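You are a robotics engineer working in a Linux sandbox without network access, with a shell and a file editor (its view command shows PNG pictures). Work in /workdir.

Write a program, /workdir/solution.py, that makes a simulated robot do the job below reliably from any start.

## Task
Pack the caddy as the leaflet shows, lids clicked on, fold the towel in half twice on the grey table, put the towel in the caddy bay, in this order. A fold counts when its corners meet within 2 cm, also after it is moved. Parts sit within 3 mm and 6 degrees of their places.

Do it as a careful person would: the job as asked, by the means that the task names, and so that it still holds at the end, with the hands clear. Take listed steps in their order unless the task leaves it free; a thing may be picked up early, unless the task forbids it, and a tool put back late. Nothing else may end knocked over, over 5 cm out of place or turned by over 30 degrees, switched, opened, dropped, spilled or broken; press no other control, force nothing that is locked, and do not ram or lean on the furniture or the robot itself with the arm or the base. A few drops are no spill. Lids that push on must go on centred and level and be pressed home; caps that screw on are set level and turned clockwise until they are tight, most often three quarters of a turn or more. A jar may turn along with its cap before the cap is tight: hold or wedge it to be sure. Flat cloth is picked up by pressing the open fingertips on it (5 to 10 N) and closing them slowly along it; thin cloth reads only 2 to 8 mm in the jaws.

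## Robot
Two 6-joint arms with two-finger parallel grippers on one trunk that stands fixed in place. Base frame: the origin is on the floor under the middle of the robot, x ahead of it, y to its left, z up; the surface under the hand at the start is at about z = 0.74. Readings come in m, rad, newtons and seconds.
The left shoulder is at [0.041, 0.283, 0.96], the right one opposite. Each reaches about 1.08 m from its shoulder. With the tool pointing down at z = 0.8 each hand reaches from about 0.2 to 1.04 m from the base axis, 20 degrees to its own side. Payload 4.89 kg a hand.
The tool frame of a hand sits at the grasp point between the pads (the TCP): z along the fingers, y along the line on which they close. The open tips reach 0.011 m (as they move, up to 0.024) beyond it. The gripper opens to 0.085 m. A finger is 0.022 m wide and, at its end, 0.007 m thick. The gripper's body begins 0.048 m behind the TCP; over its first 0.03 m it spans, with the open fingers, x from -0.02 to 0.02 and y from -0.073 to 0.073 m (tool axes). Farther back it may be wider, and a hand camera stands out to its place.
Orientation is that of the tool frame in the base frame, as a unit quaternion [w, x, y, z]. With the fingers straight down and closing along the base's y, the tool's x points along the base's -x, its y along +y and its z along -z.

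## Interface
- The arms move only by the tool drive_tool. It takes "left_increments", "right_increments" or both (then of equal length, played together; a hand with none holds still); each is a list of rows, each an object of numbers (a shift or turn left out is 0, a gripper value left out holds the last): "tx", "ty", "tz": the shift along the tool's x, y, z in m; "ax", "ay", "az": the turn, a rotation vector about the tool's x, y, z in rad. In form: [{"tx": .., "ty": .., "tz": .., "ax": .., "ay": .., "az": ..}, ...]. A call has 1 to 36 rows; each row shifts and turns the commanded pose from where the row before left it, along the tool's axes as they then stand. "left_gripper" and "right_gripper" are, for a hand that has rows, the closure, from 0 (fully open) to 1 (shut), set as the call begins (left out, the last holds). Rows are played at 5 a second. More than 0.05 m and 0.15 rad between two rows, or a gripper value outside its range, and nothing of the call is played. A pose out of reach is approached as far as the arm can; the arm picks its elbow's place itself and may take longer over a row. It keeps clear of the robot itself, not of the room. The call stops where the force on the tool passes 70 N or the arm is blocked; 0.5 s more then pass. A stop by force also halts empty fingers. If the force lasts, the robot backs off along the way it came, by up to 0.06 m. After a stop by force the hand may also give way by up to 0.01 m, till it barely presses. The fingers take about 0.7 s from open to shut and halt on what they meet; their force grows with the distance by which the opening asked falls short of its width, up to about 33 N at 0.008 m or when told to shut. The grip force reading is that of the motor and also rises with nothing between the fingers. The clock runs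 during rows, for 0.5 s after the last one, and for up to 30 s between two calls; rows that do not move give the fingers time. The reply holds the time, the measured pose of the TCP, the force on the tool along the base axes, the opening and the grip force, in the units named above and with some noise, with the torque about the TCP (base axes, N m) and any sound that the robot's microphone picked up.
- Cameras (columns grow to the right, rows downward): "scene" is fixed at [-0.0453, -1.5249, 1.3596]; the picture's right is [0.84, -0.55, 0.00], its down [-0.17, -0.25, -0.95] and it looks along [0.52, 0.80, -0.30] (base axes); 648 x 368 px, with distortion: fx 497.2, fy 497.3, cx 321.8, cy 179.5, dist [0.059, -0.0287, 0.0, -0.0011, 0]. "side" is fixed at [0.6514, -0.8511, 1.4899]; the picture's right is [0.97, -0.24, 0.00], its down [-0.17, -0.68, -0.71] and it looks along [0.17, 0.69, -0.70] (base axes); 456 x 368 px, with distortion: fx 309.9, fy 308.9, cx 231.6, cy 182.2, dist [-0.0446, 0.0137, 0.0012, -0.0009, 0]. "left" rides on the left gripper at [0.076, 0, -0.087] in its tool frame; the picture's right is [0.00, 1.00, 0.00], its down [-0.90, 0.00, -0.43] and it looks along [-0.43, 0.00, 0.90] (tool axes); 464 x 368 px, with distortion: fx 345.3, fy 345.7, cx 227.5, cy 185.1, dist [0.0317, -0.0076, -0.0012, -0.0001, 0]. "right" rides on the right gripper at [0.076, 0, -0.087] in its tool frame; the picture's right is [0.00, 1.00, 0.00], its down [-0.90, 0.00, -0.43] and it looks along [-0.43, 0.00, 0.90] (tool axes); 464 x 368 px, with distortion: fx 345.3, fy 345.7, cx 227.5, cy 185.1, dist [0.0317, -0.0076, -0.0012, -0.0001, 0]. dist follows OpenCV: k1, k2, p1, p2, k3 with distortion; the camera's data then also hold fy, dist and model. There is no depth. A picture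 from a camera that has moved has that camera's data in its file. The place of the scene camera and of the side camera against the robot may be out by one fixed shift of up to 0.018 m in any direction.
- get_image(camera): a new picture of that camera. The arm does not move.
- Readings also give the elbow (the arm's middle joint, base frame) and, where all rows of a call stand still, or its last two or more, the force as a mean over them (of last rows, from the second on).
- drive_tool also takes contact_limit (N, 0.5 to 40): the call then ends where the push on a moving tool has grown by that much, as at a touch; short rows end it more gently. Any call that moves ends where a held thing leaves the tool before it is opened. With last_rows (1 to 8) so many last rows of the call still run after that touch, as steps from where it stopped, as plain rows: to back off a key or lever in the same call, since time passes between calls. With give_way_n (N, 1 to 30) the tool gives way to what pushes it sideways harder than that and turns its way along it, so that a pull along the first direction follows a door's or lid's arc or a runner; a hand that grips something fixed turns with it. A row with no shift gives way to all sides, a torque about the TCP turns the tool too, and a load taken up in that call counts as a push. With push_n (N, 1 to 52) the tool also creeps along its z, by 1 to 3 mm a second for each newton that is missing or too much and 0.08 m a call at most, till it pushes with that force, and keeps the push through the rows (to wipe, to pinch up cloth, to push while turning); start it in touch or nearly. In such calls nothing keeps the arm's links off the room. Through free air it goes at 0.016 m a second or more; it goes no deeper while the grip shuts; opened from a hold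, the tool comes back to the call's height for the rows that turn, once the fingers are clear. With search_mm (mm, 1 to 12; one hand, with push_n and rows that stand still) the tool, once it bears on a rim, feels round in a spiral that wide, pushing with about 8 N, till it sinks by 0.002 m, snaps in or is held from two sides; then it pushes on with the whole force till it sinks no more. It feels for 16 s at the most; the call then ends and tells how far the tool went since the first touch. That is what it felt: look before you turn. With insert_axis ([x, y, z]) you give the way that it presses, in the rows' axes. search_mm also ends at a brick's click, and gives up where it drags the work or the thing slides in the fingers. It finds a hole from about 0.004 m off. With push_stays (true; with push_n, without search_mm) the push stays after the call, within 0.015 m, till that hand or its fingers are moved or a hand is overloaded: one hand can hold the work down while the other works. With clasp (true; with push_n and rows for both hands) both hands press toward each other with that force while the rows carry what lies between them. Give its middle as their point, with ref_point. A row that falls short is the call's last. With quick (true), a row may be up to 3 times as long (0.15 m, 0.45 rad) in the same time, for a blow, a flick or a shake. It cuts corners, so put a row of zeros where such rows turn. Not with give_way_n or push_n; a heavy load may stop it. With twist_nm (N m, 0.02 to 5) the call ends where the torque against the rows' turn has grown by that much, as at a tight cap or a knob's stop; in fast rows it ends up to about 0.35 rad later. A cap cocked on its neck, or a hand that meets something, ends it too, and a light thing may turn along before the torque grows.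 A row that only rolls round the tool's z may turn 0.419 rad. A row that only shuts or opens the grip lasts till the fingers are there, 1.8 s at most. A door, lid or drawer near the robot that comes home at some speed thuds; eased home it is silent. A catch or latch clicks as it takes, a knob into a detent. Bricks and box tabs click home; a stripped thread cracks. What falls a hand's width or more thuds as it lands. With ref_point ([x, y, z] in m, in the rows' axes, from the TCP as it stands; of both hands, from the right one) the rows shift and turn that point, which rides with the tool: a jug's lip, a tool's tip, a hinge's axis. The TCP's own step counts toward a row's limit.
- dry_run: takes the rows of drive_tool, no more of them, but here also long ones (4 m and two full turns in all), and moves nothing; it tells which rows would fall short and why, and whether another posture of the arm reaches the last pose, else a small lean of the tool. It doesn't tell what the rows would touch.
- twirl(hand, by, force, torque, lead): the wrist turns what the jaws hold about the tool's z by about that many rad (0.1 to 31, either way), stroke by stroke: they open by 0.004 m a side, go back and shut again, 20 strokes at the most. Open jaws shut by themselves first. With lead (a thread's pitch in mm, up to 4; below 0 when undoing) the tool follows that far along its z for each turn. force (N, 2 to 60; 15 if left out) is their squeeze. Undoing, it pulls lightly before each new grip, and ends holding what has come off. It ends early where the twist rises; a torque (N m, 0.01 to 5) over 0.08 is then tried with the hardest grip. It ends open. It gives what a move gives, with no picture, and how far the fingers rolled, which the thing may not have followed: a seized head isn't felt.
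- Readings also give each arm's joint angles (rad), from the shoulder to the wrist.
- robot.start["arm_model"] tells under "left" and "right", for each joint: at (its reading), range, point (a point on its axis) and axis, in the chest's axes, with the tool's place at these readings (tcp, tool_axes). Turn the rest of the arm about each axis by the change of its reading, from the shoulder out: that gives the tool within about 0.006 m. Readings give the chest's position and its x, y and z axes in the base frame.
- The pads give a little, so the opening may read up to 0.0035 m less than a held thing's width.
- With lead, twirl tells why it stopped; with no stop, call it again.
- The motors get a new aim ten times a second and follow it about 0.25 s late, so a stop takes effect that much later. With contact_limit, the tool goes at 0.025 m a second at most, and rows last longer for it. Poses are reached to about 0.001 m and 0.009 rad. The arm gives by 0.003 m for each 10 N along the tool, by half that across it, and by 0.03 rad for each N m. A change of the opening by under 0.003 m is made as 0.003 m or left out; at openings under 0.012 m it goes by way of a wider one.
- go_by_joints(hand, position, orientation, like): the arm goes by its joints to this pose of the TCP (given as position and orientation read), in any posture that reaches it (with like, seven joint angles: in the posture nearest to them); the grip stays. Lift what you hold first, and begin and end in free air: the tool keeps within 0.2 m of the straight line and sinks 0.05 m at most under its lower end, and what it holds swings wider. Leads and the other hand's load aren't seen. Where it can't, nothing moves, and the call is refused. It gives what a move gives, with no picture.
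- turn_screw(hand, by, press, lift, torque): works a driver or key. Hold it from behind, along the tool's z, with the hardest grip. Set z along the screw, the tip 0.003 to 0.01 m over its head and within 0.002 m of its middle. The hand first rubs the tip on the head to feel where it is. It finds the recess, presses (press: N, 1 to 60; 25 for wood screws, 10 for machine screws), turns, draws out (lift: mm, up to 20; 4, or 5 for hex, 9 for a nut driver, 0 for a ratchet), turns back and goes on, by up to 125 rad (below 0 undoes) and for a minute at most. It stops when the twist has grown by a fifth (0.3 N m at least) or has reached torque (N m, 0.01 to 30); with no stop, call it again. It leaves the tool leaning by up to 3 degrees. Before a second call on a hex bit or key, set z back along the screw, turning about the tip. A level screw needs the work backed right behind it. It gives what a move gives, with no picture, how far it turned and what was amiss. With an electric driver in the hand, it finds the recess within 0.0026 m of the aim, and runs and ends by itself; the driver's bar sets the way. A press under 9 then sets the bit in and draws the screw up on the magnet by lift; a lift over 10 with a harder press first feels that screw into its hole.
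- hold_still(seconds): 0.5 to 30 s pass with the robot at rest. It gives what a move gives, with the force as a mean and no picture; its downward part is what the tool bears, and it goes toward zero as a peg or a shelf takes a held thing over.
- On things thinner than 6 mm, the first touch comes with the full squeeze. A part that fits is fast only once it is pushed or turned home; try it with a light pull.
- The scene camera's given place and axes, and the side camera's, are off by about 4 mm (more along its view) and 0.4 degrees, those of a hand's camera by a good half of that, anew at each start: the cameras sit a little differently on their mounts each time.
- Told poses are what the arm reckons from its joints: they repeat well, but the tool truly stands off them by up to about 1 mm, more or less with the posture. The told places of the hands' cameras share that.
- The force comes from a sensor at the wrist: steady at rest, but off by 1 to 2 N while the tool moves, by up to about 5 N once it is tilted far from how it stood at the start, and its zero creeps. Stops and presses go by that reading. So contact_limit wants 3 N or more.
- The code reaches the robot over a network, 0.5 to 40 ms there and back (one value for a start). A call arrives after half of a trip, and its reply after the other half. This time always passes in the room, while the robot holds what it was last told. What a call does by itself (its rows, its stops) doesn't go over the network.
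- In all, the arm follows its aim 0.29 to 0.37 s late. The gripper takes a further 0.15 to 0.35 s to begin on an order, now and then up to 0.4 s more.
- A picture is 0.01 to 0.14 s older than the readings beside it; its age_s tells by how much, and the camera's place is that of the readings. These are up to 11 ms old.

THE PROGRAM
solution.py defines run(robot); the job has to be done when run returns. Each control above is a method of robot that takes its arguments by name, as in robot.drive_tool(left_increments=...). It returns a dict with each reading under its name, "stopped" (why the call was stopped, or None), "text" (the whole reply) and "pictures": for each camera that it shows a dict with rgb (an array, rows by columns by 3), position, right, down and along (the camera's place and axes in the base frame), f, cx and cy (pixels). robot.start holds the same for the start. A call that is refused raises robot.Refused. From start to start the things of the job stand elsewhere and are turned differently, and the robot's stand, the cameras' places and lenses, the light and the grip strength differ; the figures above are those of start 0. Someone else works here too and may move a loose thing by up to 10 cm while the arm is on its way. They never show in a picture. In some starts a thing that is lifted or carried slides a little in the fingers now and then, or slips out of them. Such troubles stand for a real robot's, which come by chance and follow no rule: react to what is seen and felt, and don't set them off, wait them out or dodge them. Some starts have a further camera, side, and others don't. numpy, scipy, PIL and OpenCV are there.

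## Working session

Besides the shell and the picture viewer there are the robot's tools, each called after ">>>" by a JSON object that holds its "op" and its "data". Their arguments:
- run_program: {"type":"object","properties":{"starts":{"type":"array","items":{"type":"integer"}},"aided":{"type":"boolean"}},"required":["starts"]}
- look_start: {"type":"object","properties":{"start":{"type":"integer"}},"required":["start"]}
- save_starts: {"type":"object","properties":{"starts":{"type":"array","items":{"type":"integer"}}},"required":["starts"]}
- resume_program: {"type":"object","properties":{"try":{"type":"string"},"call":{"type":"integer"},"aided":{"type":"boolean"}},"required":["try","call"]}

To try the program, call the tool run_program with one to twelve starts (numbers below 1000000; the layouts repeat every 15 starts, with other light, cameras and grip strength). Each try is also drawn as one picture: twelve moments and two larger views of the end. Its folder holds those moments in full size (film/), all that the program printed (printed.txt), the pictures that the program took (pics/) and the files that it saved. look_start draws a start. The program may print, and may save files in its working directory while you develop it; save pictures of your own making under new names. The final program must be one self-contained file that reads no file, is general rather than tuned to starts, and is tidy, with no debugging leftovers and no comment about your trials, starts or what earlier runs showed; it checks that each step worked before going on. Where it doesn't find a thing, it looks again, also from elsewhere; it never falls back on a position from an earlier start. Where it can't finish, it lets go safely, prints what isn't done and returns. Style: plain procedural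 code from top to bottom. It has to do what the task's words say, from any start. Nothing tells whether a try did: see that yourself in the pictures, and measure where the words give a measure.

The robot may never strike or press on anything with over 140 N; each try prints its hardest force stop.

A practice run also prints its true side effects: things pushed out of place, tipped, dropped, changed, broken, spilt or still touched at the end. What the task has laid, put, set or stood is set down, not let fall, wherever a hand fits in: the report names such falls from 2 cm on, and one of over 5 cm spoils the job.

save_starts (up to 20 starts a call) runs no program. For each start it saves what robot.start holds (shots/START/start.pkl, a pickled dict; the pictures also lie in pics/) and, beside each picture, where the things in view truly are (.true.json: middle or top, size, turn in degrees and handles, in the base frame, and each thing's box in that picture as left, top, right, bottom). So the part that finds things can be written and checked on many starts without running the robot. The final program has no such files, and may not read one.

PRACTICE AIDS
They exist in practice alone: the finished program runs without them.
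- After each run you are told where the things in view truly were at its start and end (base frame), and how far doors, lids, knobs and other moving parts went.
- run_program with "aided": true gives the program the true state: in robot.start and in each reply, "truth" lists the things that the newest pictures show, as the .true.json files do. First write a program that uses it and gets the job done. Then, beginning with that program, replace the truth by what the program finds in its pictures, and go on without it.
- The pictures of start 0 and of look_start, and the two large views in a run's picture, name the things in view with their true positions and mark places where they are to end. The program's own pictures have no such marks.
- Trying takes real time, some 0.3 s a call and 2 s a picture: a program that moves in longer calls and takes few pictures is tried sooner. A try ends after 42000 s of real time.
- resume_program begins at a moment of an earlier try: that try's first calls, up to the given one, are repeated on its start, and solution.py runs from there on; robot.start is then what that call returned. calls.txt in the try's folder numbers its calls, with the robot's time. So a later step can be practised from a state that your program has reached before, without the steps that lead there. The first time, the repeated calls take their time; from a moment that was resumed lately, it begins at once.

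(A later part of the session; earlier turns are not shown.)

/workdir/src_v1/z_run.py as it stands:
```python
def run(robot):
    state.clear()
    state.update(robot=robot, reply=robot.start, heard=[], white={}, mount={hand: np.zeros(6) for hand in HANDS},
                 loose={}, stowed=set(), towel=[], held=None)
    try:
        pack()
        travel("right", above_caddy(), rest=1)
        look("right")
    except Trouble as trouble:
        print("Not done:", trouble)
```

```bash
cd /workdir; sed -n 420,460p src/e_towel.py; cat src/z_run.py src/dev.py; cat src/b_motion.py
```

```text
               openings=dict.fromkeys(HANDS, FULL_OPENING), rest=1)
    points = find_towel(look("right"), 0.01)
    if points is not None and np.all(np.abs(relative(state["caddy"], points)) < (0.085, 0.13), axis=1).sum() > 15:
        pull_out(points)
        peek("pulled out")
        return state["middle"] + 0.05
    points = find_towel(look("left"), 0.01)
    if points is None:
        points = search_for("towel", lambda view: find_towel(view, 0.01))
    return points[:, 1].mean()


def fold_and_stow():
    state["middle"] = y = max(0.02, placed(state["caddy"], [(-0.096, 0.1375), (0.165, 0.1375)])[:, 1].max() + 0.24)
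    state["towel"] = []
    x = state["edge"] + 0.03
    for setbacks in range(9):
        try:
            lay_off()
            outline = towel_outline(survey("left", (x, towel_on_table()), 0.48))
            peek("survey", ["left"])
            if setbacks % 3 == 2 or not lies_open(*outline):
                spread(*outline, setbacks)
                if not lies_open(*towel_outline(survey("left", (x, y), 0.48))):
                    raise Trouble("the towel doesn't lie open")
            first_fold()
            view = survey("right", (x, y), 0.24)
            peek("fold1", ["right"])
            second_fold(folded_corners(view, 1))
            view = survey("right", (x, y - 0.12), 0.2)
            peek("fold2", ["right"])
            stow_towel(folded_corners(view, 2))
            return
        except Trouble as trouble:
            print("Trying again:", trouble)
    raise Trouble("gave up on the towel after several tries")



# ---------------------------------------------------------------- the job

def stand_clear():
    move_hands({hand: [over(hand, 0.3)] for hand in HANDS}, step=0.02)


def run(robot):
    state.clear()
    state.update(robot=robot, reply=robot.start, heard="", white={}, mount={hand: np.zeros(6) for hand in HANDS},
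                 racked=[], failed=[], filled=[], fallen={}, loose={}, stowed=set(), mouth={}, towel=[], held=None,
                 pinching=set())
    steps = [(take_stock, "finding the caddy and reading the leaflet"), (pack_dividers, "putting in the dividers"),
             (pack_bottles, "putting in the bottles"), (pack_lids, "clicking the lids on"),
             (pack_watch, "putting in the stopwatch"), (fold_and_stow, "folding the towel and laying it in the bay")]
    try:
        while steps:
            steps[0][0]()
            steps.pop(0)
    except Trouble as trouble:
        print("Stopped:", trouble)
        print("Not done:", "; ".join(name for _, name in steps))
        for step in (let_go, lay_off, stand_clear):
            with suppress(Trouble):
                step()


# ======== development only
import pickle as _pk, time as _time, sys as _sys, builtins as _bi
np.set_printoptions(precision=4, suppress=True, linewidth=200)
_LOG=open('log.txt','w'); _N=[0,0]
def print(*a):
    t=state.get('reply',{}).get('t',0)
    s=' '.join(('%.4f'%x if isinstance(x,(float,np.floating)) else str(x)) for x in a).replace('np.float64','').replace('np.float32','')
    _LOG.write('[%6.1f c%d] %s\n'%(t,_N[1],s)); _LOG.flush()
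    if s.startswith('Not done'): _bi.print(s)
note=print
def _stack(): 
    f=_sys._getframe(2); o=[]
    while f and f.f_code.co_name!='run':
        if f.f_code.co_name not in('w','attempt','move_hands','follow','drive','<lambda>','stow_next'): o.append(f.f_code.co_name)
        f=f.f_back
    return '<'.join(o[:4])
class _R:
    def __init__(s,r): s.r=r; s.start=r.start; s.Refused=r.Refused
    def drive_tool(s,**k):
        _N[1]+=1; r=s.r.drive_tool(**k)
        ex=[l for l in r['text'].split('\n') if not l.startswith(('left','right','chest','t:'))]
        ex=[l[:260] for l in ex if 'changed by as much as was asked' not in l]
        if ex: state['reply']=r; print('   !',_stack(),ex)
        return r
    def get_image(s,camera):
        _N[1]+=1; r=s.r.get_image(camera=camera); _N[0]+=1
        tag=_stack().split('<'); tag=tag[1] if tag[0]=='look' and len(tag)>1 else tag[0]
        st={k:v for k,v in state.items() if k not in('robot','reply')}
        _pk.dump((r['pictures'][camera],r.get('truth'),{k:v for k,v in state['reply'].items() if k not in('pictures','truth')},st),open('%03d_%s_%s.pkl'%(_N[1],camera,tag),'wb'))
        state['truth']=r.get('truth')
        return r
    def __getattr__(s,n): return getattr(s.r,n)
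def _trace(n,show=True):
    f=globals()[n]
    def w(*a,**k):
        r=f(*a,**k)
        print(n,*[x for x in a if isinstance(x,(str,tuple,float))],'->',r if show else '')
        return r
    w.__name__=n; globals()[n]=w
for _n in ('find_caddy','find_rack','find_dividers','read_leaflet','pick','sight'): _trace(_n)
_cal=calibrate
def calibrate():
    _cal(); print('calibrated',state['caddy'],state['mount']['right']*1000,'edge',state['edge'])
_run=run
def run(robot):
    t=_time.time()
    try: _run(_R(robot))
    except Exception:
        import traceback; print(traceback.format_exc()); raise
    finally: print('wall',_time.time()-t)
def peek(tag,own=()):
    if 'truth' not in state['robot'].start: return
    idle=[h for h in HANDS if tips_of(h)[0]<0.6 and tips_of(h)[2]>0.95 and h not in state['pinching']]
    t=[]
    for cam in list(own)+idle[:1]+['scene']:
        _N[1]+=1; r=state['robot'].r.get_image(camera=cam)
        cv2.imwrite('%03d_%s_%s.png'%(_N[1],cam,tag.replace(' ','')),r['pictures'][cam]['rgb'][:,:,::-1] if cam=='scene' else r['pictures'][cam]['rgb'][::-1,::-1,::-1])
        t=[x for x in r['truth'] if x['name']=='towel']
        if t and (cam not in own or idle==[] and cam=='x' or cam==own[-1] and tag!='clasped'): break
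    if t:
        c=np.array(t[0]['own_corners']); d=np.round(1000*length(c[:,None]-c)[np.triu_indices(4,1)]).astype(int)
        print('PEEK',tag,np.round(1000*(c-[0,0,TABLE])).astype(int).tolist(),'d',d.tolist(),'open',t[0]['lies_open'],'top',round(1000*(t[0]['top_z']-TABLE)),'tips',[np.round(1000*(tips_of(h)-[0,0,TABLE])).astype(int).tolist() for h in HANDS if h in state['pinching']])
    else: print('PEEK',tag,'not seen')

_drv=drive
CAP=[1500]
def drive(*a,**k):
    if state['reply'].get('t',0)>CAP[0]: print('CAP reached'); raise SystemExit
    return _drv(*a,**k)
_dt=fold_and_stow
def fold_and_stow():
    print('PACKED'); CAP[0]=state['reply']['t']+900
    try: _dt()
    except SystemExit: pass

def INSET():
    v=(0.024,0.036,0.036)[int(abs(state['caddy'][1])*1e6)%3]; print('variant inset',v); return v
# ---------------------------------------------------------------- moving

def reading(hand, name):
    return np.array(state["reply"][f"{hand}_{name}"], float)


def pose_of(hand):
    w, x, y, z = reading(hand, "orientation")
    return pose_from(reading(hand, "position"), Rotation.from_quat([x, y, z, w]).as_matrix())


def tips_of(hand):
    return backed(pose_of(hand), -tip_reach(reading(hand, "opening")))[:3]


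def row_between(first, second):
    axes = tool_axes(first)
    turn = Rotation.from_matrix(axes.T @ tool_axes(second)).as_rotvec()
    values = [*(axes.T @ (second[:3] - first[:3])), *turn]
    return {name: float(value) for name, value in zip(("tx", "ty", "tz", "ax", "ay", "az"), values)}


def note_slip():
    """Keep in mind where the held thing was lost, and break the step off."""
    held, state["held"] = state["held"], None
    if held["thing"] not in state["stowed"]:
        state["loose"].pop(held["thing"], None)
        state["fallen"][held["thing"]] = tips_of(held["hand"])
    raise Trouble(f"the {name_of(held['thing'])} slipped out of the fingers")


def drive(rows, openings, **options):
    """Play rows for one hand or both; True if they all ran."""
    for hand, opening in openings.items():
        options[hand + "_gripper"] = float(np.clip(1 - opening / FULL_OPENING, 0.0, 1.0))
    for first in range(0, len(next(iter(rows.values()))), 36):
        part = {hand + "_increments": rows[hand][first:first + 36] for hand in rows}
        try:
            state["reply"] = state["robot"].drive_tool(**part, **options)
        except state["robot"].Refused as refusal:
            raise Trouble(f"a move was refused: {refusal}") from None
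        state["heard"] += " ".join(line for line in state["reply"]["text"].splitlines() if line.startswith("heard"))
        if state["held"] and "left the tool" in str(state["reply"]["stopped"]):
            note_slip()
        if state["reply"]["stopped"]:
            return False
    return True


def follow(paths, step=0.045, rest=0, openings=None, **options):
    """Take each hand through its poses, in step with the other; True if nothing stopped them."""
    now = {hand: pose_of(hand) for hand in paths}
    rows = {hand: [] for hand in paths}
    for goals in zip(*paths.values()):
        changes = {hand: goal - now[hand] for hand, goal in zip(paths, goals)}
        count = 1
        for goal, change in zip(goals, changes.values()):
            lean = max(length(goal[3:5]), length((goal - change)[3:5]))
            turn = np.hypot(length(change[3:5]), change[5]) * (1 + 0.12 * lean)
            count = max(count, int(np.ceil(max(length(change[:3]) / step, turn / 0.135))))
        for hand, change in changes.items():
            poses = [now[hand] + change * k / count for k in range(count + 1)]
            rows[hand] += [row_between(a, b) for a, b in zip(poses, poses[1:])]
            now[hand] = poses[-1]
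    rows = {hand: rows[hand] + [{"tx": 0.0}] * rest for hand in rows}
    return drive(rows, openings or {}, **options)


def move_hands(paths, **options):
    """Go through free air and make sure that the hands got there."""
    while not follow(paths, **options):
        if "left the tool" not in state["reply"]["stopped"]:
            raise Trouble("a move was stopped: " + state["reply"]["stopped"])
    for hand, path in paths.items():
        if length(pose_of(hand)[:3] - path[-1][:3]) > 0.02:
            raise Trouble(f"the {hand} hand fell short of its goal")


def move(hand, *poses, opening=None, **options):
    move_hands({hand: poses}, openings={} if opening is None else {hand: opening}, **options)


def settle(hand, pose):
    """Take out what is left between the hand and a pose close by."""
    for _ in range(3):
        if length(pose_of(hand)[:2] - pose[:2]) < 0.00025:
            break
        move(hand, pose, rest=1)


def feel(hand, pose, limit=5.0, step=0.004):
    """Go slowly toward a pose; True if the hand met something on the way."""
    return not follow({hand: [pose]}, step=step, contact_limit=limit)


def wait(hands, count, opening=None, **options):
    openings = {} if opening is None else {hand: opening for hand in hands}
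    return drive({hand: [{"tx": 0.0}] * count for hand in hands}, openings, **options)


def set_jaws(hand, opening):
    wait([hand], 1, opening)
    return float(reading(hand, "opening"))
```

```bash
cd /workdir; cat src/a_head.py src/d3_steps.py
```

```text
"""Pack the training caddy, fold the towel in half twice and lay it in the caddy's bay.

Lengths are in metres and angles in radians.
A place is (x, y, heading) on the table.
A pose of a hand is (x, y, z, lean x, lean y, yaw): the tool points down, is turned by the yaw
and is then swung by the lean, a level vector that points where the fingertips swing to.
A lie is a 4 x 4 matrix that takes a thing's own frame, about its middle and with z up, to the base frame.
"""
from contextlib import suppress
from itertools import product

import cv2
import numpy as np
from scipy.ndimage import maximum_filter1d, minimum_filter1d, uniform_filter1d
from scipy.optimize import least_squares
from scipy.sparse import coo_matrix
from scipy.sparse.csgraph import dijkstra
from scipy.spatial import ConvexHull, cKDTree
from scipy.spatial.transform import Rotation

TABLE = 0.74
HANDS = ("left", "right")
SIDE = {"left": 1, "right": -1}
DEGREE = np.pi / 180

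# The arms and grippers.
PAN_AXIS = {"left": np.array([0.06, 0.42, 0.96]), "right": np.array([0.06, -0.42, 0.96])}
INWARD = {"left": -0.134, "right": 0.134}
ARM, WRIST, TOOL = 0.817, 0.1, 0.242
FULL_OPENING = 0.085
POINTING_DOWN = np.diag([-1.0, 1.0, -1.0])
UPSIDE_DOWN = np.diag([1.0, -1.0, -1.0, 1.0])

# The caddy, from the middle of its bay: x toward the bottle row, y to the left.
CADDY_FLOOR = TABLE + 0.004
ROW_X, ROW_TOP, PITCH = 0.1286, TABLE + 0.06, 0.068
POCKET = (-0.0253, -0.1635)
BAY_TOP = TABLE + 0.04
RACK_TOP = TABLE + 0.022

# The parts.
DIVIDER_HEIGHT, DIVIDER_GRIP = 0.076, 0.024
BOTTLE_HEIGHT, NECK = 0.14, 0.041
LID_WIDTH, LID_HEIGHT, SPOUT_TOP = 0.047, 0.017, 0.034
LID_SEAT = CADDY_FLOOR + BOTTLE_HEIGHT - 0.012
WATCH_LENGTH, WATCH_WIDTH, WATCH_HEIGHT, DISPLAY_X = 0.064, 0.049, 0.02, 0.0103
COLOURS = ("red", "yellow", "green", "orange")
TOWEL_LENGTH, TOWEL_WIDTH, LAYER = 0.414, 0.274, 0.005
DIAGONAL = np.hypot(TOWEL_LENGTH, TOWEL_WIDTH)
WATCH, DIVIDER = ("stopwatch", "black"), ("divider", "grey")
BOTTLES, LIDS = ([(kind, colour) for colour in COLOURS] for kind in ("bottle", "lid"))

# The grip on the towel's faces where its hem overhangs the table.
LEVEL = 68 * DEGREE
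ROLLS = {"left": -np.pi / 2, "right": np.pi / 2}
OVERHANG, HEM_DEPTH, HEM_INSET, AJAR = 0.019, 0.026, 0.034, 0.028
BITE = 0.038

# The room that the parts take: half sides, rounding and height.
SIZES = {"bottle": (0.0, 0.0, 0.028, BOTTLE_HEIGHT), "lid": (0.0, 0.0, 0.024, SPOUT_TOP),
         "stopwatch": (0.014, 0.006, 0.018, WATCH_HEIGHT)}
MIDDLE = {"bottle": BOTTLE_HEIGHT / 2, "lid": LID_HEIGHT / 2, "stopwatch": WATCH_HEIGHT / 2}

# Hue (degrees), its tolerance, and the least and most saturation.
PAINT = {"red": (358, 8, 0.58, 1.0), "orange": (16, 9, 0.62, 1.0), "yellow": (45, 13, 0.6, 1.0),
         "green": (128, 30, 0.4, 1.0), "blue": (210, 22, 0.27, 1.0), "pink": (343, 20, 0.2, 0.8),
         "brown": (31, 12, 0.35, 0.8)}

state = {}


class Trouble(Exception):
    """A step did not go as meant."""


def name_of(thing):
    return " ".join(thing[::-1])


# ---------------------------------------------------------------- geometry

def heading(angle):
    return np.array([np.cos(angle), np.sin(angle)])


def bearing(vector):
    return np.arctan2(vector[1], vector[0])


def wrapped(angle, period=2 * np.pi):
    return (angle + period / 2) % period - period / 2


def length(vector):
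    return np.linalg.norm(vector, axis=-1)


def unit(vector):
    return vector / np.maximum(length(vector), 1e-12)[..., None]


def placed(place, points):
    """Points of a thing's own frame in the base frame; heights stay as they are."""
    points = np.array(points, float)
    c, s = heading(place[2])
    points[..., :2] = points[..., :2] @ np.array([[c, s], [-s, c]]) + place[:2]
    return points


def relative(place, points):
    """Table points of the base frame in a thing's own frame."""
    return placed((0.0, 0.0, -place[2]), np.asarray(points)[..., :2] - place[:2])


def pose_at(point, yaw=0.0, tilt=0.0):
    """The pose with the TCP at a point and the fingertips swung away from the hand's camera."""
    return np.array([*point, *(tilt * heading(yaw)), yaw], float)


def swing(lean):
    return Rotation.from_rotvec(lean @ [[0.0, -1.0, 0.0], [1.0, 0.0, 0.0]]).as_matrix()


def tool_axes(pose):
    return swing(pose[..., 3:5]) @ Rotation.from_rotvec(pose[..., 5:] * [0.0, 0.0, 1.0]).as_matrix() @ POINTING_DOWN


def pose_from(position, axes):
    lean = unit(axes[:2, 2]) * np.arctan2(length(axes[:2, 2]), -axes[2, 2])
    return np.array([*position, *lean, bearing(-(swing(lean).T @ axes)[:, 0])])


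def lie_of(turns, middles):
    lies = np.zeros((*np.shape(middles)[:-1], 4, 4))
    lies[..., :3, :3], lies[..., :3, 3], lies[..., 3, 3] = turns, middles, 1.0
    return lies


def lying_points(lie, points):
    return points @ lie[:3, :3].T + lie[:3, 3]


def corners_of(kind):
    """The corners of a thing's convex hull in its own frame."""
    if kind == "divider":
        half = [(0.0315, -0.038), (0.0315, 0.018), (0.0157, 0.038)]
        return np.array([(side * x, y, z) for x, z in half for side in (-1, 1) for y in (-0.0015, 0.0015)])
    if kind == "stopwatch":
        half = [(0.0315, 0.013), (0.027, 0.02), (0.008, 0.024), (-0.027, 0.017), (-0.0315, 0.011)]
        return np.array([(x, side * y, z) for x, y in half for side in (-1, 1) for z in (-0.009, 0.009)])
    profile = {"bottle": [(0.028, -0.068), (0.028, 0.042), (NECK / 2, 0.07)],
               "lid": [(LID_WIDTH / 2, -0.008), (LID_WIDTH / 2, 0.008)]}[kind]
    return np.array([(*(radius * heading(k * np.pi / 8)), z) for radius, z in profile for k in range(16)])


def shifted(pose, shift):
    return pose + np.array([*shift, 0.0, 0.0, 0.0])


def raised(pose, by):
    return shifted(pose, (0.0, 0.0, by))


def at_height(pose, z):
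    return raised(pose, z - pose[2])


def backed(pose, by):
    return shifted(pose, -by * tool_axes(pose)[:, 2])


def tip_reach(opening):
    """How far the fingertips stand beyond the TCP."""
    return np.sqrt(0.057 ** 2 - (opening / 2 - 0.005) ** 2) - 0.0325


def tips_at(point, yaw, tilt, opening):
    """The pose that has the middle between the fingertips at a point."""
    return backed(pose_at(point, yaw, tilt), tip_reach(opening))


def outward_yaw(hand, point):
    """The heading of the upright plane in which an arm reaches out to a point."""
    offset = point[:2] - PAN_AXIS[hand][:2]
    return bearing(offset) - np.arcsin(INWARD[hand] / length(offset))


def wrist_joints(hand, pose):
    """The middles of the three wrist joints, from the hand back to the forearm."""
    along = tool_axes(pose)[:, 2]
    last = pose[:3] - TOOL * along
    across = np.array([*heading(outward_yaw(hand, last) + np.pi / 2), 0.0])
    middle = last - WRIST * unit(np.cross(along, across))
    return np.array([last, middle, middle - INWARD[hand] * across])


def spare_reach(hand, pose):
    """How much of the arm's length is left over at a pose; below zero it can't be reached."""
    last, middle, first = wrist_joints(hand, pose)
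    twist = max(np.arccos(np.clip(tool_axes(pose)[:, 0] @ unit(middle - last), -1, 1)),
                abs(pose[5] - outward_yaw(hand, last)))
    if twist > 165 * DEGREE:
        return -1.0
    return ARM - length(first - PAN_AXIS[hand])


def within_reach(hand, pose, spare=0.012):
    """The pose, drawn toward the shoulder as far as the arm needs it."""
    inward = -unit(pose[:2] - PAN_AXIS[hand][:2])
    for _ in range(150):
        if not -1.0 < spare_reach(hand, pose) < spare:
            break
        pose = shifted(pose, (*(0.003 * inward), 0.0))
    return pose


# ---------------------------------------------------------------- packing

def insert_divider(y):
    """Fill the slot at this y of the caddy's row."""
    state["racked"] = racked_dividers()
    if len(state["racked"] + state["filled"]) < 3 and DIVIDER not in state["fallen"]:
        state["rack"] = search_for("rack", find_rack)
        state["racked"] = racked_dividers()
    while True:
        stray = len(state["racked"] + state["filled"]) < 3 and recover_divider()
        if stray or pick_divider(state["racked"].pop(0)):
            break
    if stray:
        carry(holding_divider(slot(y), 0.088))
    move("right", holding_divider(slot(y), 0.088), holding_divider(slot(y), 0.072), step=0.025, rest=1)
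    track_caddy(look("right"))
    if (lower_divider(slot(y), ROW_TOP) > 0.0015 or stray) and not press_divider(slot(y)):
        state["fallen"][DIVIDER] = slot(y)
        raise Trouble("the divider doesn't go home")
    state["filled"].append(y)


def stow_next(things):
    """Stow one of the things: one that has fallen, or else the one that is easiest to grasp."""
    things = [thing for thing in things if thing not in state["stowed"]]
    fallen = [thing for thing in things if thing in state["fallen"]]
    seen = [] if fallen or not things else locate(things)
    if things and not seen:
        seen = (fallen or things)[:1]
        stand_up(seen[0])
    if seen:
        kind, colour = min(seen, key=lambda thing: plan_grasp(thing)[0])
        if kind == "bottle":
            stow_bottle(colour)
        elif kind == "lid":
            click_lid(colour)
        else:
            stow_watch()


def let_go():
    """Put whatever a hand holds down in a safe place."""
    held = state["held"]
    try:
        if held and "groove" in held:
            move("right", at_height(pose_of("right"), holding_divider(held["groove"], 0.088)[2]),
                 within_reach("right", holding_divider(held["groove"], 0.088), 0.004), step=0.025)
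            lower_divider(held["groove"], RACK_TOP)
        elif held and held["thing"] in state["stowed"]:
            release()
        elif held:
            put_down()
    except Trouble:
        if state["held"]:
            feel(held["hand"], at_height(pose_of(held["hand"]), TABLE + 0.02), 4.0)
            release()
            state["fallen"][held["thing"]] = tips_of(held["hand"])


def attempt(step, *arguments, tries=5):
    for _ in range(tries):
        try:
            return step(*arguments)
        except Trouble as trouble:
            print("Trying again:", trouble)
            let_go()
            travel("left", overview_pose("left"))
            refind_caddy()
    raise Trouble("gave up after several tries")


def take_stock():
    """Find the caddy and the rack, and read the order of the bottles off the leaflet."""
    move_hands({hand: [at_height(pose_of(hand), 1.1), overview_pose(hand)] for hand in HANDS},
               openings=dict.fromkeys(HANDS, FULL_OPENING))
    state["caddy"] = search_for("caddy", find_caddy)
    attempt(calibrate)
    behind = pose_at((*placed(state["caddy"], (0.12, 0.02)), 1.05), 0.0, 15 * DEGREE)
    state["rack"] = search_for("rack", find_rack, [behind])
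    reading_pose = pose_at((*placed(state["rack"], (-0.08, -0.06)), 1.03), 0.0, 30 * DEGREE)
    state["order"] = search_for("plan on the leaflet", read_leaflet,
                                [reading_pose, shifted(reading_pose, (0.04, -0.06, 0.0))])
    state["leaflet"] = search_for("leaflet", find_leaflet, [reading_pose, behind])


def pack_dividers():
    for y in (-PITCH, 0.0, PITCH):
        attempt(insert_divider, y)
    state["racked"] = []


def pack_bottles():
    for _ in BOTTLES:
        attempt(stow_next, BOTTLES)


def pack_lids():
    for _ in LIDS:
        attempt(stow_next, LIDS)
    attempt(centre_bottles)


def pack_watch():
    attempt(stow_next, [WATCH])
```

```bash
cd /workdir; grep -n "^def " src/d_pack.py; sed -n '/^def stow_bottle/,$p' src/d_pack.py
```

```text
3:def slot(y):
8:def filled_slots():
12:def obstacles(without=None):
34:def beside(blocks, points):
41:def off_table(points):
46:def hand_balls(opening):
59:def clearance(blocks, hand, pose, opening):
69:def least_heights(poses, margin):
80:def grips(hand, width):
85:def carry(goal):
120:def travel(hand, goal, height=0.96, **options):
127:def overview_pose(hand):
133:def lookouts():
141:def view_from(pose):
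146:def search_for(name, finder, first=()):
155:def above_caddy(yaw=0.0):
160:def calibrate():
176:def track_caddy(view):
189:def refind_caddy():
193:def locate(things):
214:def holding_divider(place, above=0.0):
220:def racked_dividers():
226:def pick_divider(place):
245:def lower_divider(seat, rim):
271:def press_divider(seat):
287:def in_tool(pose, lie):
292:def tilt_in(grip):
297:def grasp_for(thing, place, yaw, tilt):
314:def plan_grasp(thing):
339:def sight(view, thing):
351:def take_hold(hand, thing, lie, grasp, opening, width):
370:def upright_lie(thing, place):
374:def close_on(hand, thing, place, yaw, tilt, opening=None):
381:def make_way(hand):
388:def pick(thing):
406:def release(opening=None):
413:def lowering(thing, grip, opening):
431:def free_places(thing, lie, flat):
451:def put_down():
475:def fetch(thing):
486:def bottle_offset(view, colour):
496:def shift_bottle(colour, off, aim, yaw, tilt):
509:def stow_bottle(colour):
534:def centre_bottles():
551:def press_lid(mouth):
568:def click_lid(colour):
594:def stow_watch():
def stow_bottle(colour):
    thing = ("bottle", colour)
    fetch(thing)
    tilt = state["held"]["tilt"]

    def standing(above=0.0):
        return raised(grasp_for(thing, compartment(colour), state["caddy"][2], tilt)[0], above)

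    carry(standing(0.088))
    track_caddy(look("right"))
    move("right", standing(0.086))
    feel("right", standing(-0.008), 4.0, 0.005)
    note("bottle short", pose_of("right")[2] - standing()[2], reading("right", "force"))
    if pose_of("right")[2] > standing(0.015)[2]:
        move("right", standing(0.088), step=0.02)
        raise Trouble("the bottle doesn't go into its compartment")
    release(0.054)
    state["stowed"].add(thing)
    move("right", backed(standing(), 0.045), rest=1)
    off = state["mouth"][colour] = bottle_offset(look("right"), colour)
    if length(off) > 0.0022:
        shift_bottle(colour, off, -0.3 * off, state["caddy"][2], tilt)
        state["mouth"][colour] = bottle_offset(look("right"), colour)


def centre_bottles():
    """Measure the closed bottles against the caddy, and slide those that have strayed to the middle."""
    aims = {}
    for last in (False, False, False, True):
        view = view_from(above_caddy())
        track_caddy(view)
        offsets = {colour: bottle_offset(view, colour) for colour in COLOURS}
        strayed = [colour for colour in COLOURS if length(offsets[colour]) > 0.0017]
        if last or not strayed:
            return
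        for colour in strayed:
            aims[colour] = aims[colour] - 0.7 * offsets[colour] if colour in aims else np.zeros(2)
            yaw = state["caddy"][2] - np.pi / 2
            move("right", raised(grasp_for(("bottle", colour), compartment(colour), yaw, 0.0)[0], 0.07))
            shift_bottle(colour, offsets[colour], aims[colour], yaw, 0.0)


def press_lid(mouth):
    """Press a lid home with a fingertip on either side of its spout."""
    top = tips_at((*mouth[:2], LID_SEAT + LID_HEIGHT), mouth[2], 0.0, 0.024)
    move("right", raised(top, 0.01))
    set_jaws("right", 0.024)
    feel("right", raised(top, -0.006), 5.0, 0.002)
    note("lid top", pose_of("right")[2] - top[2], reading("right", "force"))
    for push in (25, 40, 52, 52):
        if "snap" not in state["heard"]:
            wait(["right"], 8, push_n=push)
            note("lid press", push, pose_of("right")[2] - top[2], reading("right", "force"))
    home = "snap" in state["heard"] or pose_of("right")[2] < top[2] + 0.0008
    follow({"right": [raised(top, 0.03)]}, openings={"right": 0.03})
    move("right", raised(top, 0.035))
    return home


def click_lid(colour):
    thing = ("lid", colour)
    fetch(thing)

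    def on_bottle(above=0.0):
        mouth = compartment(colour, state["mouth"][colour])
        return raised(grasp_for(thing, mouth, mouth[2], 0.0)[0], BOTTLE_HEIGHT + above)

    carry(on_bottle(0.02))
    track_caddy(look("right"))
    move("right", on_bottle(0.008), rest=1)
    settle("right", on_bottle(0.008))
    state["heard"] = ""
    feel("right", on_bottle(-0.018), 6.0, 0.002)
    note("lid touch", pose_of("right")[2] - on_bottle()[2], reading("right", "force"))
    wait(["right"], 6, push_n=16)
    note("lid push", pose_of("right")[2] - on_bottle()[2], reading("right", "force"))
    if not on_bottle(-0.022)[2] < pose_of("right")[2] < on_bottle(-0.005)[2]:
        move("right", on_bottle(0.02), step=0.01)
        raise Trouble("the lid doesn't go onto its bottle")
    release(0.054)
    state["stowed"].add(thing)
    if "snap" not in state["heard"] and not press_lid(compartment(colour, state["mouth"][colour])):
        print("Not done: no click from the", name_of(thing))


def stow_watch():
    fetch(WATCH)
    turn = state["held"]["turn"]

    def pocket(aside=0.0):
        return np.array([*placed(state["caddy"], np.add(POCKET, (0.0, aside))), state["caddy"][2]])

    def lying(above=0.0, aside=0.0):
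        return raised(grasp_for(WATCH, pocket(aside), pocket()[2] + turn, 0.0)[0], above)

    carry(lying(0.05, -0.006))
    meant, foot = pocket(-0.006), CADDY_FLOOR + pose_of("right")[2] - lying()[2]
    place, _, share = fit([look("right")], display_shape(foot), "light", meant, (12, 6, 2.5))
    note("watch in hand", place - meant, share)
    off = np.array([*(meant - place)[:2], 0.0, 0.0, 0.0, meant[2] - place[2]]) * (share > 0.6)
    if not feel("right", lying(0.016, -0.006) + off, 4.0):
        for aside in (0.0, -0.0015, 0.0015):
            move("right", lying(0.016, aside) + off, rest=1)
            settle("right", lying(0.016, aside) + off)
            feel("right", lying(-0.006, aside) + off, 4.0, 0.003)
            note("watch short", aside, pose_of("right")[2] - lying()[2], reading("right", "force"))
            if pose_of("right")[2] < lying(0.004)[2]:
                break
    if pose_of("right")[2] > lying(0.006)[2]:
        move("right", lying(0.05, -0.006), step=0.02)
        raise Trouble("the stopwatch doesn't go into its pocket")
    release()
    move("right", lying(0.06), rest=1)
    state["loose"][WATCH] = pocket()
    place = sight(look("right"), WATCH)
    track_caddy(view_from(above_caddy()))
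    note("watch off", None if place is None else place - pocket())
    if place is None or length((place - pocket())[:2]) > 0.0025 or abs(wrapped(place[2] - pocket()[2])) > 5 * DEGREE:
        state["fallen"][WATCH] = pocket()
        raise Trouble("the stopwatch doesn't lie right in its pocket")
    state["stowed"].add(WATCH)
```

```bash
cd /workdir; cat t_cb.py; python3 t_cb.py 024 022 2>&1 | head -150
```

```text
import re,sys,glob,numpy as np
for run in sys.argv[1].split(','):
  for f in sorted(glob.glob(f'runs/{run}_start*/log.txt')):
    L=open(f).read().split('\n'); rounds={}
    for l in L:
        m=re.search(r'c(\d+)\] bottle off (\w+) \[([^\]]*)\]',l)
        if m: rounds.setdefault(int(m[1]),[]).append(np.round(np.array(m[3].split(),float)*1000,1).tolist())
    R=[v for k,v in rounds.items() if len(v)==4]
    print(f.split('/')[1])
    for i,r in enumerate(R): print('    ',' '.join('(%4.1f %4.1f)%s'%(*p,'*' if np.hypot(*p)>1.7 else ' ') for p in r))
024_start108
     (-1.0  1.5)* (-1.0 -0.3)  (-1.8 -1.3)* ( 1.1  0.0) 
     ( 1.1  1.3)* (-1.0 -0.5)  (-0.9 -1.0)  ( 1.1 -0.2) 
     (-0.4 -0.6)  (-1.0 -0.3)  (-1.0 -0.7)  ( 0.9  0.0) 
024_start109
     (-1.1  0.9)  (-1.2  1.3)* ( 0.3  0.2)  (-1.5  0.6) 
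     (-0.5  1.1)  (-0.8 -0.7)  ( 0.9  0.2)  (-1.0  0.5) 
024_start110
     (-0.4 -0.2)  (-1.8  0.8)* (-0.7 -0.2)  ( 1.1  3.6)*
     ( 0.8 -0.3)  ( 3.8 -0.2)* ( 0.1 -0.8)  ( 0.4 -1.0) 
     ( 0.8 -0.1)  (-4.1 -0.8)* ( 0.1 -0.6)  ( 0.4 -1.0) 
     ( 0.8 -0.3)  ( 1.6  0.3)  ( 0.1 -0.7)  ( 0.6 -1.1) 
024_start111
     (-0.5  1.5)  (-1.9 -0.7)* ( 0.2  1.2)  ( 0.9  2.0)*
     (-0.4  1.7)* ( 1.0 -1.2)  ( 0.2  1.3)  ( 1.3 -0.2) 
     ( 0.4 -1.6)  ( 0.9 -1.2)  ( 0.3  1.4)  ( 1.0 -0.0) 
024_start112
     ( 0.8  1.2)  ( 0.6  1.4)  (-0.1 -0.1)  (-1.6  1.6)*
     ( 0.8  1.1)  ( 0.5  1.3)  (-0.3 -0.3)  (-0.2  0.4) 
024_start113
     ( 0.0 -1.6)  (-0.5 -1.3)  ( 0.0 -1.1)  (-0.8 -1.0) 
024_start114
     ( 0.1  1.4)  (-1.7  1.3)* ( 0.2  2.0)* ( 3.0  0.8)*
     ( 0.1  1.3)  ( 3.6 -0.0)* (-1.1  1.5)* ( 4.3 -0.7)*
     (-0.0  1.1)  (-2.9 -0.9)* ( 2.8 -2.6)* ( 4.5 -0.1)*
     ( 0.2  1.7)* ( 4.5  0.1)* (-1.7  0.1)* (-3.6  1.2)*
024_start115
     ( 0.7  3.3)* ( 0.1  1.6)  (-1.3  1.4)* (-0.1  1.6) 
     (-0.8  0.6)  (-0.2  1.5)  (-0.1 -0.8)  (-0.3  1.5) 
024_start116
     ( 0.4  0.3)  ( 0.7 -1.1)  ( 0.8  1.3)  ( 0.7 -0.3) 
024_start117
     ( 1.6 -0.0)  (-0.3 -0.5)  ( 0.6  0.3)  ( 0.3  0.1) 
024_start118
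     ( 0.0  1.5)  (-0.6  0.3)  (-0.1  2.2)* (-0.7  0.6) 
     ( 0.0  1.6)  (-0.6  0.4)  (-1.0  0.8)  (-0.9  0.5) 
024_start119
     (-0.9  3.4)* (-0.9  1.0)  (-1.7  1.6)* ( 0.3  0.4) 
     ( 1.0  1.1)  (-0.8  0.9)  (-1.4  1.2)* ( 0.5  0.4) 
     ( 0.5  0.8)  (-0.8  0.9)  ( 1.5 -0.9)* ( 0.4  0.4) 
     ( 0.9  1.0)  (-0.8  0.8)  (-0.7  0.2)  ( 0.2  0.6) 
```

```bash
cd /workdir; sed -n 287,510p src/d_pack.py; grep -v "stops so far" runs/024_start114/log.txt | sed -n '/c26[0-9]\]/,/PACKED/p' | cut -c1-220 | head -120
```

```text
def in_tool(pose, lie):
    """A lie as seen from the tool frame of a pose: the grip."""
    return np.linalg.inv(lie_of(tool_axes(pose), pose[:3])) @ lie


def tilt_in(grip):
    """The tilt of a hand with this grip when the thing is upright."""
    return np.arctan2(-grip[0, 2], -grip[2, 2])


def grasp_for(thing, place, yaw, tilt):
    """The pose that grasps a thing, the opening to come with and the width to be found."""
    point = place[:2]
    if thing[0] == "bottle":
        width = LID_WIDTH if ("lid", thing[1]) in state["stowed"] else NECK
        opening = 0.06
        ahead, z = 0.009 * np.sin(tilt), 0.127 + 0.009 * np.sin(tilt) ** 2
    elif thing[0] == "lid":
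        opening, width = 0.066, LID_WIDTH
        ahead, z = 0.012 * np.sin(tilt), 0.003 + 0.011 * abs(np.sin(tilt))
    else:
        across = abs(wrapped(yaw - place[2], np.pi)) < np.pi / 4
        opening, width = (0.066, WATCH_WIDTH) if across else (0.078, WATCH_LENGTH)
        ahead, z = 0.0, 0.003 + 0.011 * abs(np.sin(tilt)) if across or tilt else 0.0145
    return tips_at((*(point + ahead * heading(yaw)), ground(place) + z), yaw, tilt, width), opening, width


def plan_grasp(thing):
    """The cost, hand, yaw and tilt of the best grasp on a thing, and whether it can go into the caddy so."""
    place, blocks, plans = state["loose"][thing], obstacles(thing), []
    for hand in HANDS:
        outward = outward_yaw(hand, place)
        if thing == WATCH:
            ways = [(wrapped(place[2] + k * np.pi / 2), tilt) for k in range(4) for tilt in range(-48, 49, 8)]
        else:
            ways = [(outward + turn * DEGREE, tilt) for turn in range(-90, 91, 15)
                    for tilt in (0, 8, 16, 24, 32, 40, 44, 48, 52, 56, 60)]
            ways += [(outward + turn * DEGREE, -tilt) for turn in (-155, 155) for tilt in range(24, 61, 4)]
        for yaw, tilt in ways:
            pose, opening, width = grasp_for(thing, place, yaw, tilt * DEGREE)
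            spare = min(spare_reach(hand, pose), spare_reach(hand, backed(pose, 0.045)))
            if spare < 0.005 or abs(yaw) > 170 * DEGREE:
                continue
            room = min(clearance(blocks, hand, backed(pose, back), opening) for back in (0.0, 0.025, 0.05))
            direct = hand == "right" and (0 <= tilt <= 40 if thing[0] == "bottle"
                                          else tilt == 0 and width != WATCH_WIDTH)
            cost = (abs(tilt) + 10 * abs(yaw - outward) + 100 * (not direct) + 2000 * max(0.0, 0.016 - spare)
                    + 3000 * max(0.0, 0.015 - room) + 40000 * max(0.0, 0.004 - room))
            plans.append((cost, hand, yaw, tilt * DEGREE, direct))
    return min(plans, default=(np.inf, None, 0.0, 0.0, False))


def sight(view, thing):
    """A thing's place from close by, or None if it isn't about where it was."""
    place = state["loose"][thing]
    if thing == WATCH:
        fitted, _, share = fit([view], display_shape(ground(place)), "light", place, (12, 6, 2.5))
        found = find_watch(view, ground(place))
        return found if share < 0.7 or found is not None and length((found - fitted)[:2]) < 0.03 else fitted
    fitted, _, share = fit([view], round_part(thing[0], ground(place)), thing[1], place, (24, 10, 4, 2.5),
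                           "xy" if view["hand"] == "right" else "xyz")
    return fitted if share > 0.22 else find_round([view], *thing)


def take_hold(hand, thing, lie, grasp, opening, width):
    """Come up to a thing from close by and grip it."""
    move(hand, backed(grasp, 0.035), opening=opening)
    if feel(hand, grasp, 5.0, 0.005) and length((pose_of(hand) - grasp)[:3]) > 0.003:
        move(hand, backed(grasp, 0.045))
        raise Trouble(f"the fingers met something at the {name_of(thing)}")
    settle(hand, grasp)
    set_jaws(hand, width - 0.008)
    if not grips(hand, width):
        set_jaws(hand, opening)
        move(hand, backed(grasp, 0.045))
        raise Trouble(f"missed the {name_of(thing)}")
    grip = in_tool(grasp, lie)
    corners = lying_points(grip, corners_of(thing[0]))
    load = np.vstack([corners, (corners + grip[:3, 3]) / 2])[::1 + (len(corners) > 20)]
    state["held"] = {"hand": hand, "thing": thing, "width": width, "opening": opening, "grip": grip,
                     "tilt": tilt_in(grip), "load": np.c_[load, np.full(len(load), 0.003)]}


def upright_lie(thing, place):
    return lie_of(Rotation.from_euler("z", place[2]).as_matrix(), (*place[:2], ground(place) + MIDDLE[thing[0]]))


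def close_on(hand, thing, place, yaw, tilt, opening=None):
    """Grip a thing that stands at a place."""
    grasp, usual, width = grasp_for(thing, place, yaw, tilt)
    take_hold(hand, thing, upright_lie(thing, place), grasp, opening or usual, width)
    state["held"]["turn"] = wrapped(yaw - place[2])


def make_way(hand):
    """Take the other hand out of this one's way."""
    other = HANDS[hand == "left"]
    if length((pose_of(other) - overview_pose(other))[:3]) > 0.01:
        travel(other, overview_pose(other))


def pick(thing):
    """Grasp a thing; True if it can go into the caddy in that grip."""
    for _ in range(4):
        _, hand, yaw, tilt, direct = plan_grasp(thing)
        if hand is None:
            raise Trouble(f"the {name_of(thing)} is out of reach")
        make_way(hand)
        travel(hand, backed(grasp_for(thing, state["loose"][thing], yaw, tilt)[0], 0.045), opening=0.08, rest=1)
        place = sight(look(hand), thing)
        if place is None:
            raise Trouble(f"the {name_of(thing)} isn't where it was seen")
        change, state["loose"][thing] = place - state["loose"][thing], place
        if length(change[:2]) < 0.012 and abs(wrapped(change[2])) < 0.15:
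            close_on(hand, thing, place, yaw + wrapped(change[2]), tilt)
            return direct
    raise Trouble(f"the {name_of(thing)} doesn't stay in place")


def release(opening=None):
    held, state["held"] = state["held"], None
    set_jaws(held["hand"], opening or held["opening"])
    state["loose"].pop(held["thing"], None)
    state["fallen"].pop(held["thing"], None)


def lowering(thing, grip, opening):
    """The pose that sets a gripped thing on the table at the origin, as nearly upright as the hand can lean there.

    A divider is laid flat. Also gives the angle by which the thing is still off.
    """
    up = POINTING_DOWN @ (grip[:3, 1] * np.copysign(1, -grip[2, 1]) if thing == DIVIDER else grip[:3, 2])
    needed = np.arctan2(length(up[:2]), up[2])
    balls, corners = hand_balls(opening), lying_points(grip, corners_of(thing[0]))
    for lean in np.arange(min(needed, 70 * DEGREE), -1e-6, -4 * DEGREE):
        pose = np.array([0.0, 0.0, 0.0, *(lean * unit(up[:2])), 0.0])
        axes = tool_axes(pose)
        lows = balls[:, :3] @ axes[2] - balls[:, 3]
        lowest = min((corners @ axes[2]).min(), lows[-8:].min())
        if lows[:-8].min() > lowest + 0.002:
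            break
    return shifted(pose, (*(-axes[:2] @ grip[:3, 3]), TABLE - lowest)), needed - lean


def free_places(thing, lie, flat):
    """Places to set down a thing that has this lie at heading zero, those with the most room first.

    A flat divider goes to the table's edge with its top standing out, where it can be taken by its faces.
    """
    hand = state["held"]["hand"]
    here, turns = pose_of(hand), np.array([0, 30, -30, 60, -60, 90, -90, 120, -120]) * DEGREE
    spots = plan_grid((0.78, state["rack"][1] + 0.15), 0.1, 0.45, 0.01).reshape(-1, 2)
    if thing == DIVIDER and flat:
        spots = np.array([(state["edge"] + 0.008, y) for y in np.arange(-0.02, 0.2, 0.01)])
        yaw = np.clip(wrapped(np.pi - bearing(lie[:, 2]) - 0.5) + 0.5, -170 * DEGREE, 170 * DEGREE)
    room = np.minimum(beside(obstacles(thing), spots).min(1), 0.085)
    cost = 0.05 * (length(spots - state["caddy"][:2]) + np.abs(length(spots - here[:2]) - 0.08)) - room
    for spot in spots[np.argsort(cost)[:400]]:
        outward = outward_yaw(hand, spot)
        usual = [here[5] + outward - outward_yaw(hand, here), *(outward + turns)]
        for turned in [yaw] if thing == DIVIDER and flat else usual:
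            yield np.array([*spot, np.clip(turned, -170 * DEGREE, 170 * DEGREE)])


def put_down():
    """Set what a hand holds on a free spot where the right hand can take it again."""
    hand, thing, grip, opening = (state["held"][key] for key in ("hand", "thing", "grip", "opening"))
    blocks, (low, off) = obstacles(thing), lowering(thing, grip, opening)
    lie = lie_of(tool_axes(low), low[:3]) @ grip
    blocks[:, 6] += 0.014
    for place in free_places(thing, lie, off < 0.1):
        pose = np.array([*placed(place, low[:3]), *placed((0.0, 0.0, place[2]), low[3:5]), place[2]])
        pose = raised(pose, ground(place) - TABLE)
        if (spare_reach("right", pose_at((*place[:2], lie[2, 3] + 0.1))) > 0.025
                and min(spare_reach(hand, raised(pose, up)) for up in (0.0, 0.1)) > 0.01
                and min(clearance(blocks, hand, backed(pose, back), opening) for back in (0.0, 0.05)) > 0.001):
            break
    else:
        raise Trouble("no free spot on the table")
    carry(raised(pose, 0.012))
    feel(hand, raised(pose, -0.015), 4.0)
    doubtful = thing in state["fallen"]
    release()
    turn = wrapped(place[2] + bearing(lie[:, 0])) * (thing == WATCH)
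    state["fallen" if doubtful else "loose"][thing] = np.array([*place[:2], turn])
    move(hand, backed(pose_of(hand), 0.05), step=0.02)


def fetch(thing):
    """End with the thing in the right hand, in a grip that suits the caddy."""
    for _ in range(3):
        if pick(thing):
            return
        put_down()
    raise Trouble(f"no good grip on the {name_of(thing)}")


# ---------------------------------------------------------------- bottles, lids and stopwatch

def bottle_offset(view, colour):
    """How far a bottle stands from the middle of its compartment."""
    shape = bottle_shape(CADDY_FLOOR)[-4:]
    if ("lid", colour) in state["stowed"]:
        shape = bottle_shape(CADDY_FLOOR)[7:-2] + lid_shape(LID_SEAT)
    place, _, share = fit([view], shape, colour, compartment(colour), (14, 5, 2.5), "xy")
    note("bottle off", colour, relative(compartment(colour), place), share)
    return relative(compartment(colour), place) * (share > 0.25)


def shift_bottle(colour, off, aim, yaw, tilt):
    """Slide a bottle that stands off the middle of its compartment to where it is aimed."""
    thing = ("bottle", colour)
    close_on("right", thing, compartment(colour, off), yaw, tilt,
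             0.062 if ("lid", colour) in state["stowed"] else 0.056)
    goal = grasp_for(thing, compartment(colour, aim), yaw, tilt)[0]
    move("right", raised(pose_of("right"), 0.0015), raised(goal, 0.0015), rest=1)
    settle("right", raised(goal, 0.0015))
    feel("right", raised(goal, -0.004), 4.0, 0.002)
    release()
    move("right", backed(goal, 0.045), rest=1)


def stow_bottle(colour):
    thing = ("bottle", colour)
[ 466.7 c263] track [-0.0004  0.0001  0.0003] 108 0.9815
[ 466.7 c263] bottle off red [0.0001 0.0014] 0.5739
[ 466.7 c263] bottle off yellow [-0.0017  0.0013] 0.4880
[ 466.7 c263] bottle off green [0.0002 0.002 ] 0.6230
[ 466.7 c263] bottle off orange [0.003  0.0008] 0.8231
[ 522.1 c304] track [ 0.0003 -0.0001  0.0002] 107 0.9815
[ 522.1 c304] bottle off red [0.0001 0.0013] 0.5926
[ 522.1 c304] bottle off yellow [ 0.0036 -0.    ] 0.4711
[ 522.1 c304] bottle off green [-0.0011  0.0015] 0.6179
[ 522.1 c304] bottle off orange [ 0.0043 -0.0007] 0.8244
[ 576.7 c344] track [-0.      0.0002  0.0003] 109 0.9633
[ 576.7 c344] bottle off red [-0.      0.0011] 0.6147
[ 576.7 c344] bottle off yellow [-0.0029 -0.0009] 0.4959
[ 576.7 c344] bottle off green [ 0.0028 -0.0026] 0.6218
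[ 576.7 c344] bottle off orange [ 0.0045 -0.0001] 0.7778
[ 632.2 c386] track [-0.0014  0.0003 -0.0063] 108 0.9720
[ 632.2 c386] bottle off red [0.0002 0.0017] 0.5345
[ 632.2 c386] bottle off yellow [0.0045 0.0001] 0.4531
[ 632.2 c386] bottle off green [-0.0017  0.0001] 0.5887
[ 632.2 c386] bottle off orange [-0.0036  0.0012] 0.8359
[ 644.0 c393] sight ('stopwatch', 'black') -> [ 0.885  -0.7686  2.8547]
[ 652.1 c398] pick ('stopwatch', 'black') -> True
[ 660.2 c400] watch in hand [-0.      0.0008 -0.0104] 1.0000
[ 669.9 c406] watch short 0.0000 0.0003 [ 0.5 -0.5  0.4]
[ 672.6 c409] sight ('stopwatch', 'black') -> [ 0.6889 -0.6605  0.0108]
[ 676.9 c411] track [-0.0003 -0.0002 -0.0001] 102 0.9320
[ 676.9 c411] watch off [0.0001 0.0001 0.0021]
[ 676.9 c411] PACKED
```

```bash
cd /workdir; ls runs/024_start114 | head -20; ls runs/024_start114 | wc -l; sed -n 262,306p runs/024_start114/calls.txt | cut -c1-260
```

```text
003_right_view_from.pkl
005_right_calibrate.pkl
007_right_calibrate.pkl
009_right_calibrate.pkl
011_right_calibrate.pkl
013_right_calibrate.pkl
015_right_view_from.pkl
017_right_view_from.pkl
019_right_view_from.pkl
021_right_view_from.pkl
023_right_pick_divider.pkl
031_right_insert_divider.pkl
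038_right_view_from.pkl
040_right_pick_divider.pkl
046_right_insert_divider.pkl
053_right_view_from.pkl
055_right_pick_divider.pkl
063_right_insert_divider.pkl
069_left_locate.pkl
071_right_view_from.pkl
125
262 466.7 s drive_tool
263 466.7 s get_image
264 469.9 s drive_tool
265 471.4 s drive_tool
266 473.8 s drive_tool
267 475.7 s drive_tool
268 477.0 s drive_tool
269 478.0 s drive_tool
270 479.1 s drive_tool
271 480.1 s drive_tool
272 481.5 s drive_tool
273 482.9 s drive_tool
274 484.2 s drive_tool
275 485.2 s drive_tool
276 486.1 s drive_tool
277 488.3 s drive_tool
278 489.4 s drive_tool
279 490.4 s drive_tool
280 491.4 s drive_tool
281 492.9 s drive_tool
282 494.1 s drive_tool
283 495.2 s drive_tool
284 496.2 s drive_tool
285 497.3 s drive_tool
286 498.4 s drive_tool
287 499.8 s drive_tool
288 500.9 s drive_tool
289 501.9 s drive_tool
290 502.8 s drive_tool
291 505.0 s drive_tool
292 506.1 s drive_tool
293 507.1 s drive_tool
294 508.2 s drive_tool
295 510.2 s drive_tool
296 511.5 s drive_tool
297 512.5 s drive_tool
298 513.6 s drive_tool
299 514.6 s drive_tool
300 516.0 s drive_tool
301 517.2 s drive_tool
302 518.5 s drive_tool
303 522.1 s drive_tool
304 522.2 s get_image
305 525.5 s drive_tool
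306 527.0 s drive_tool
```

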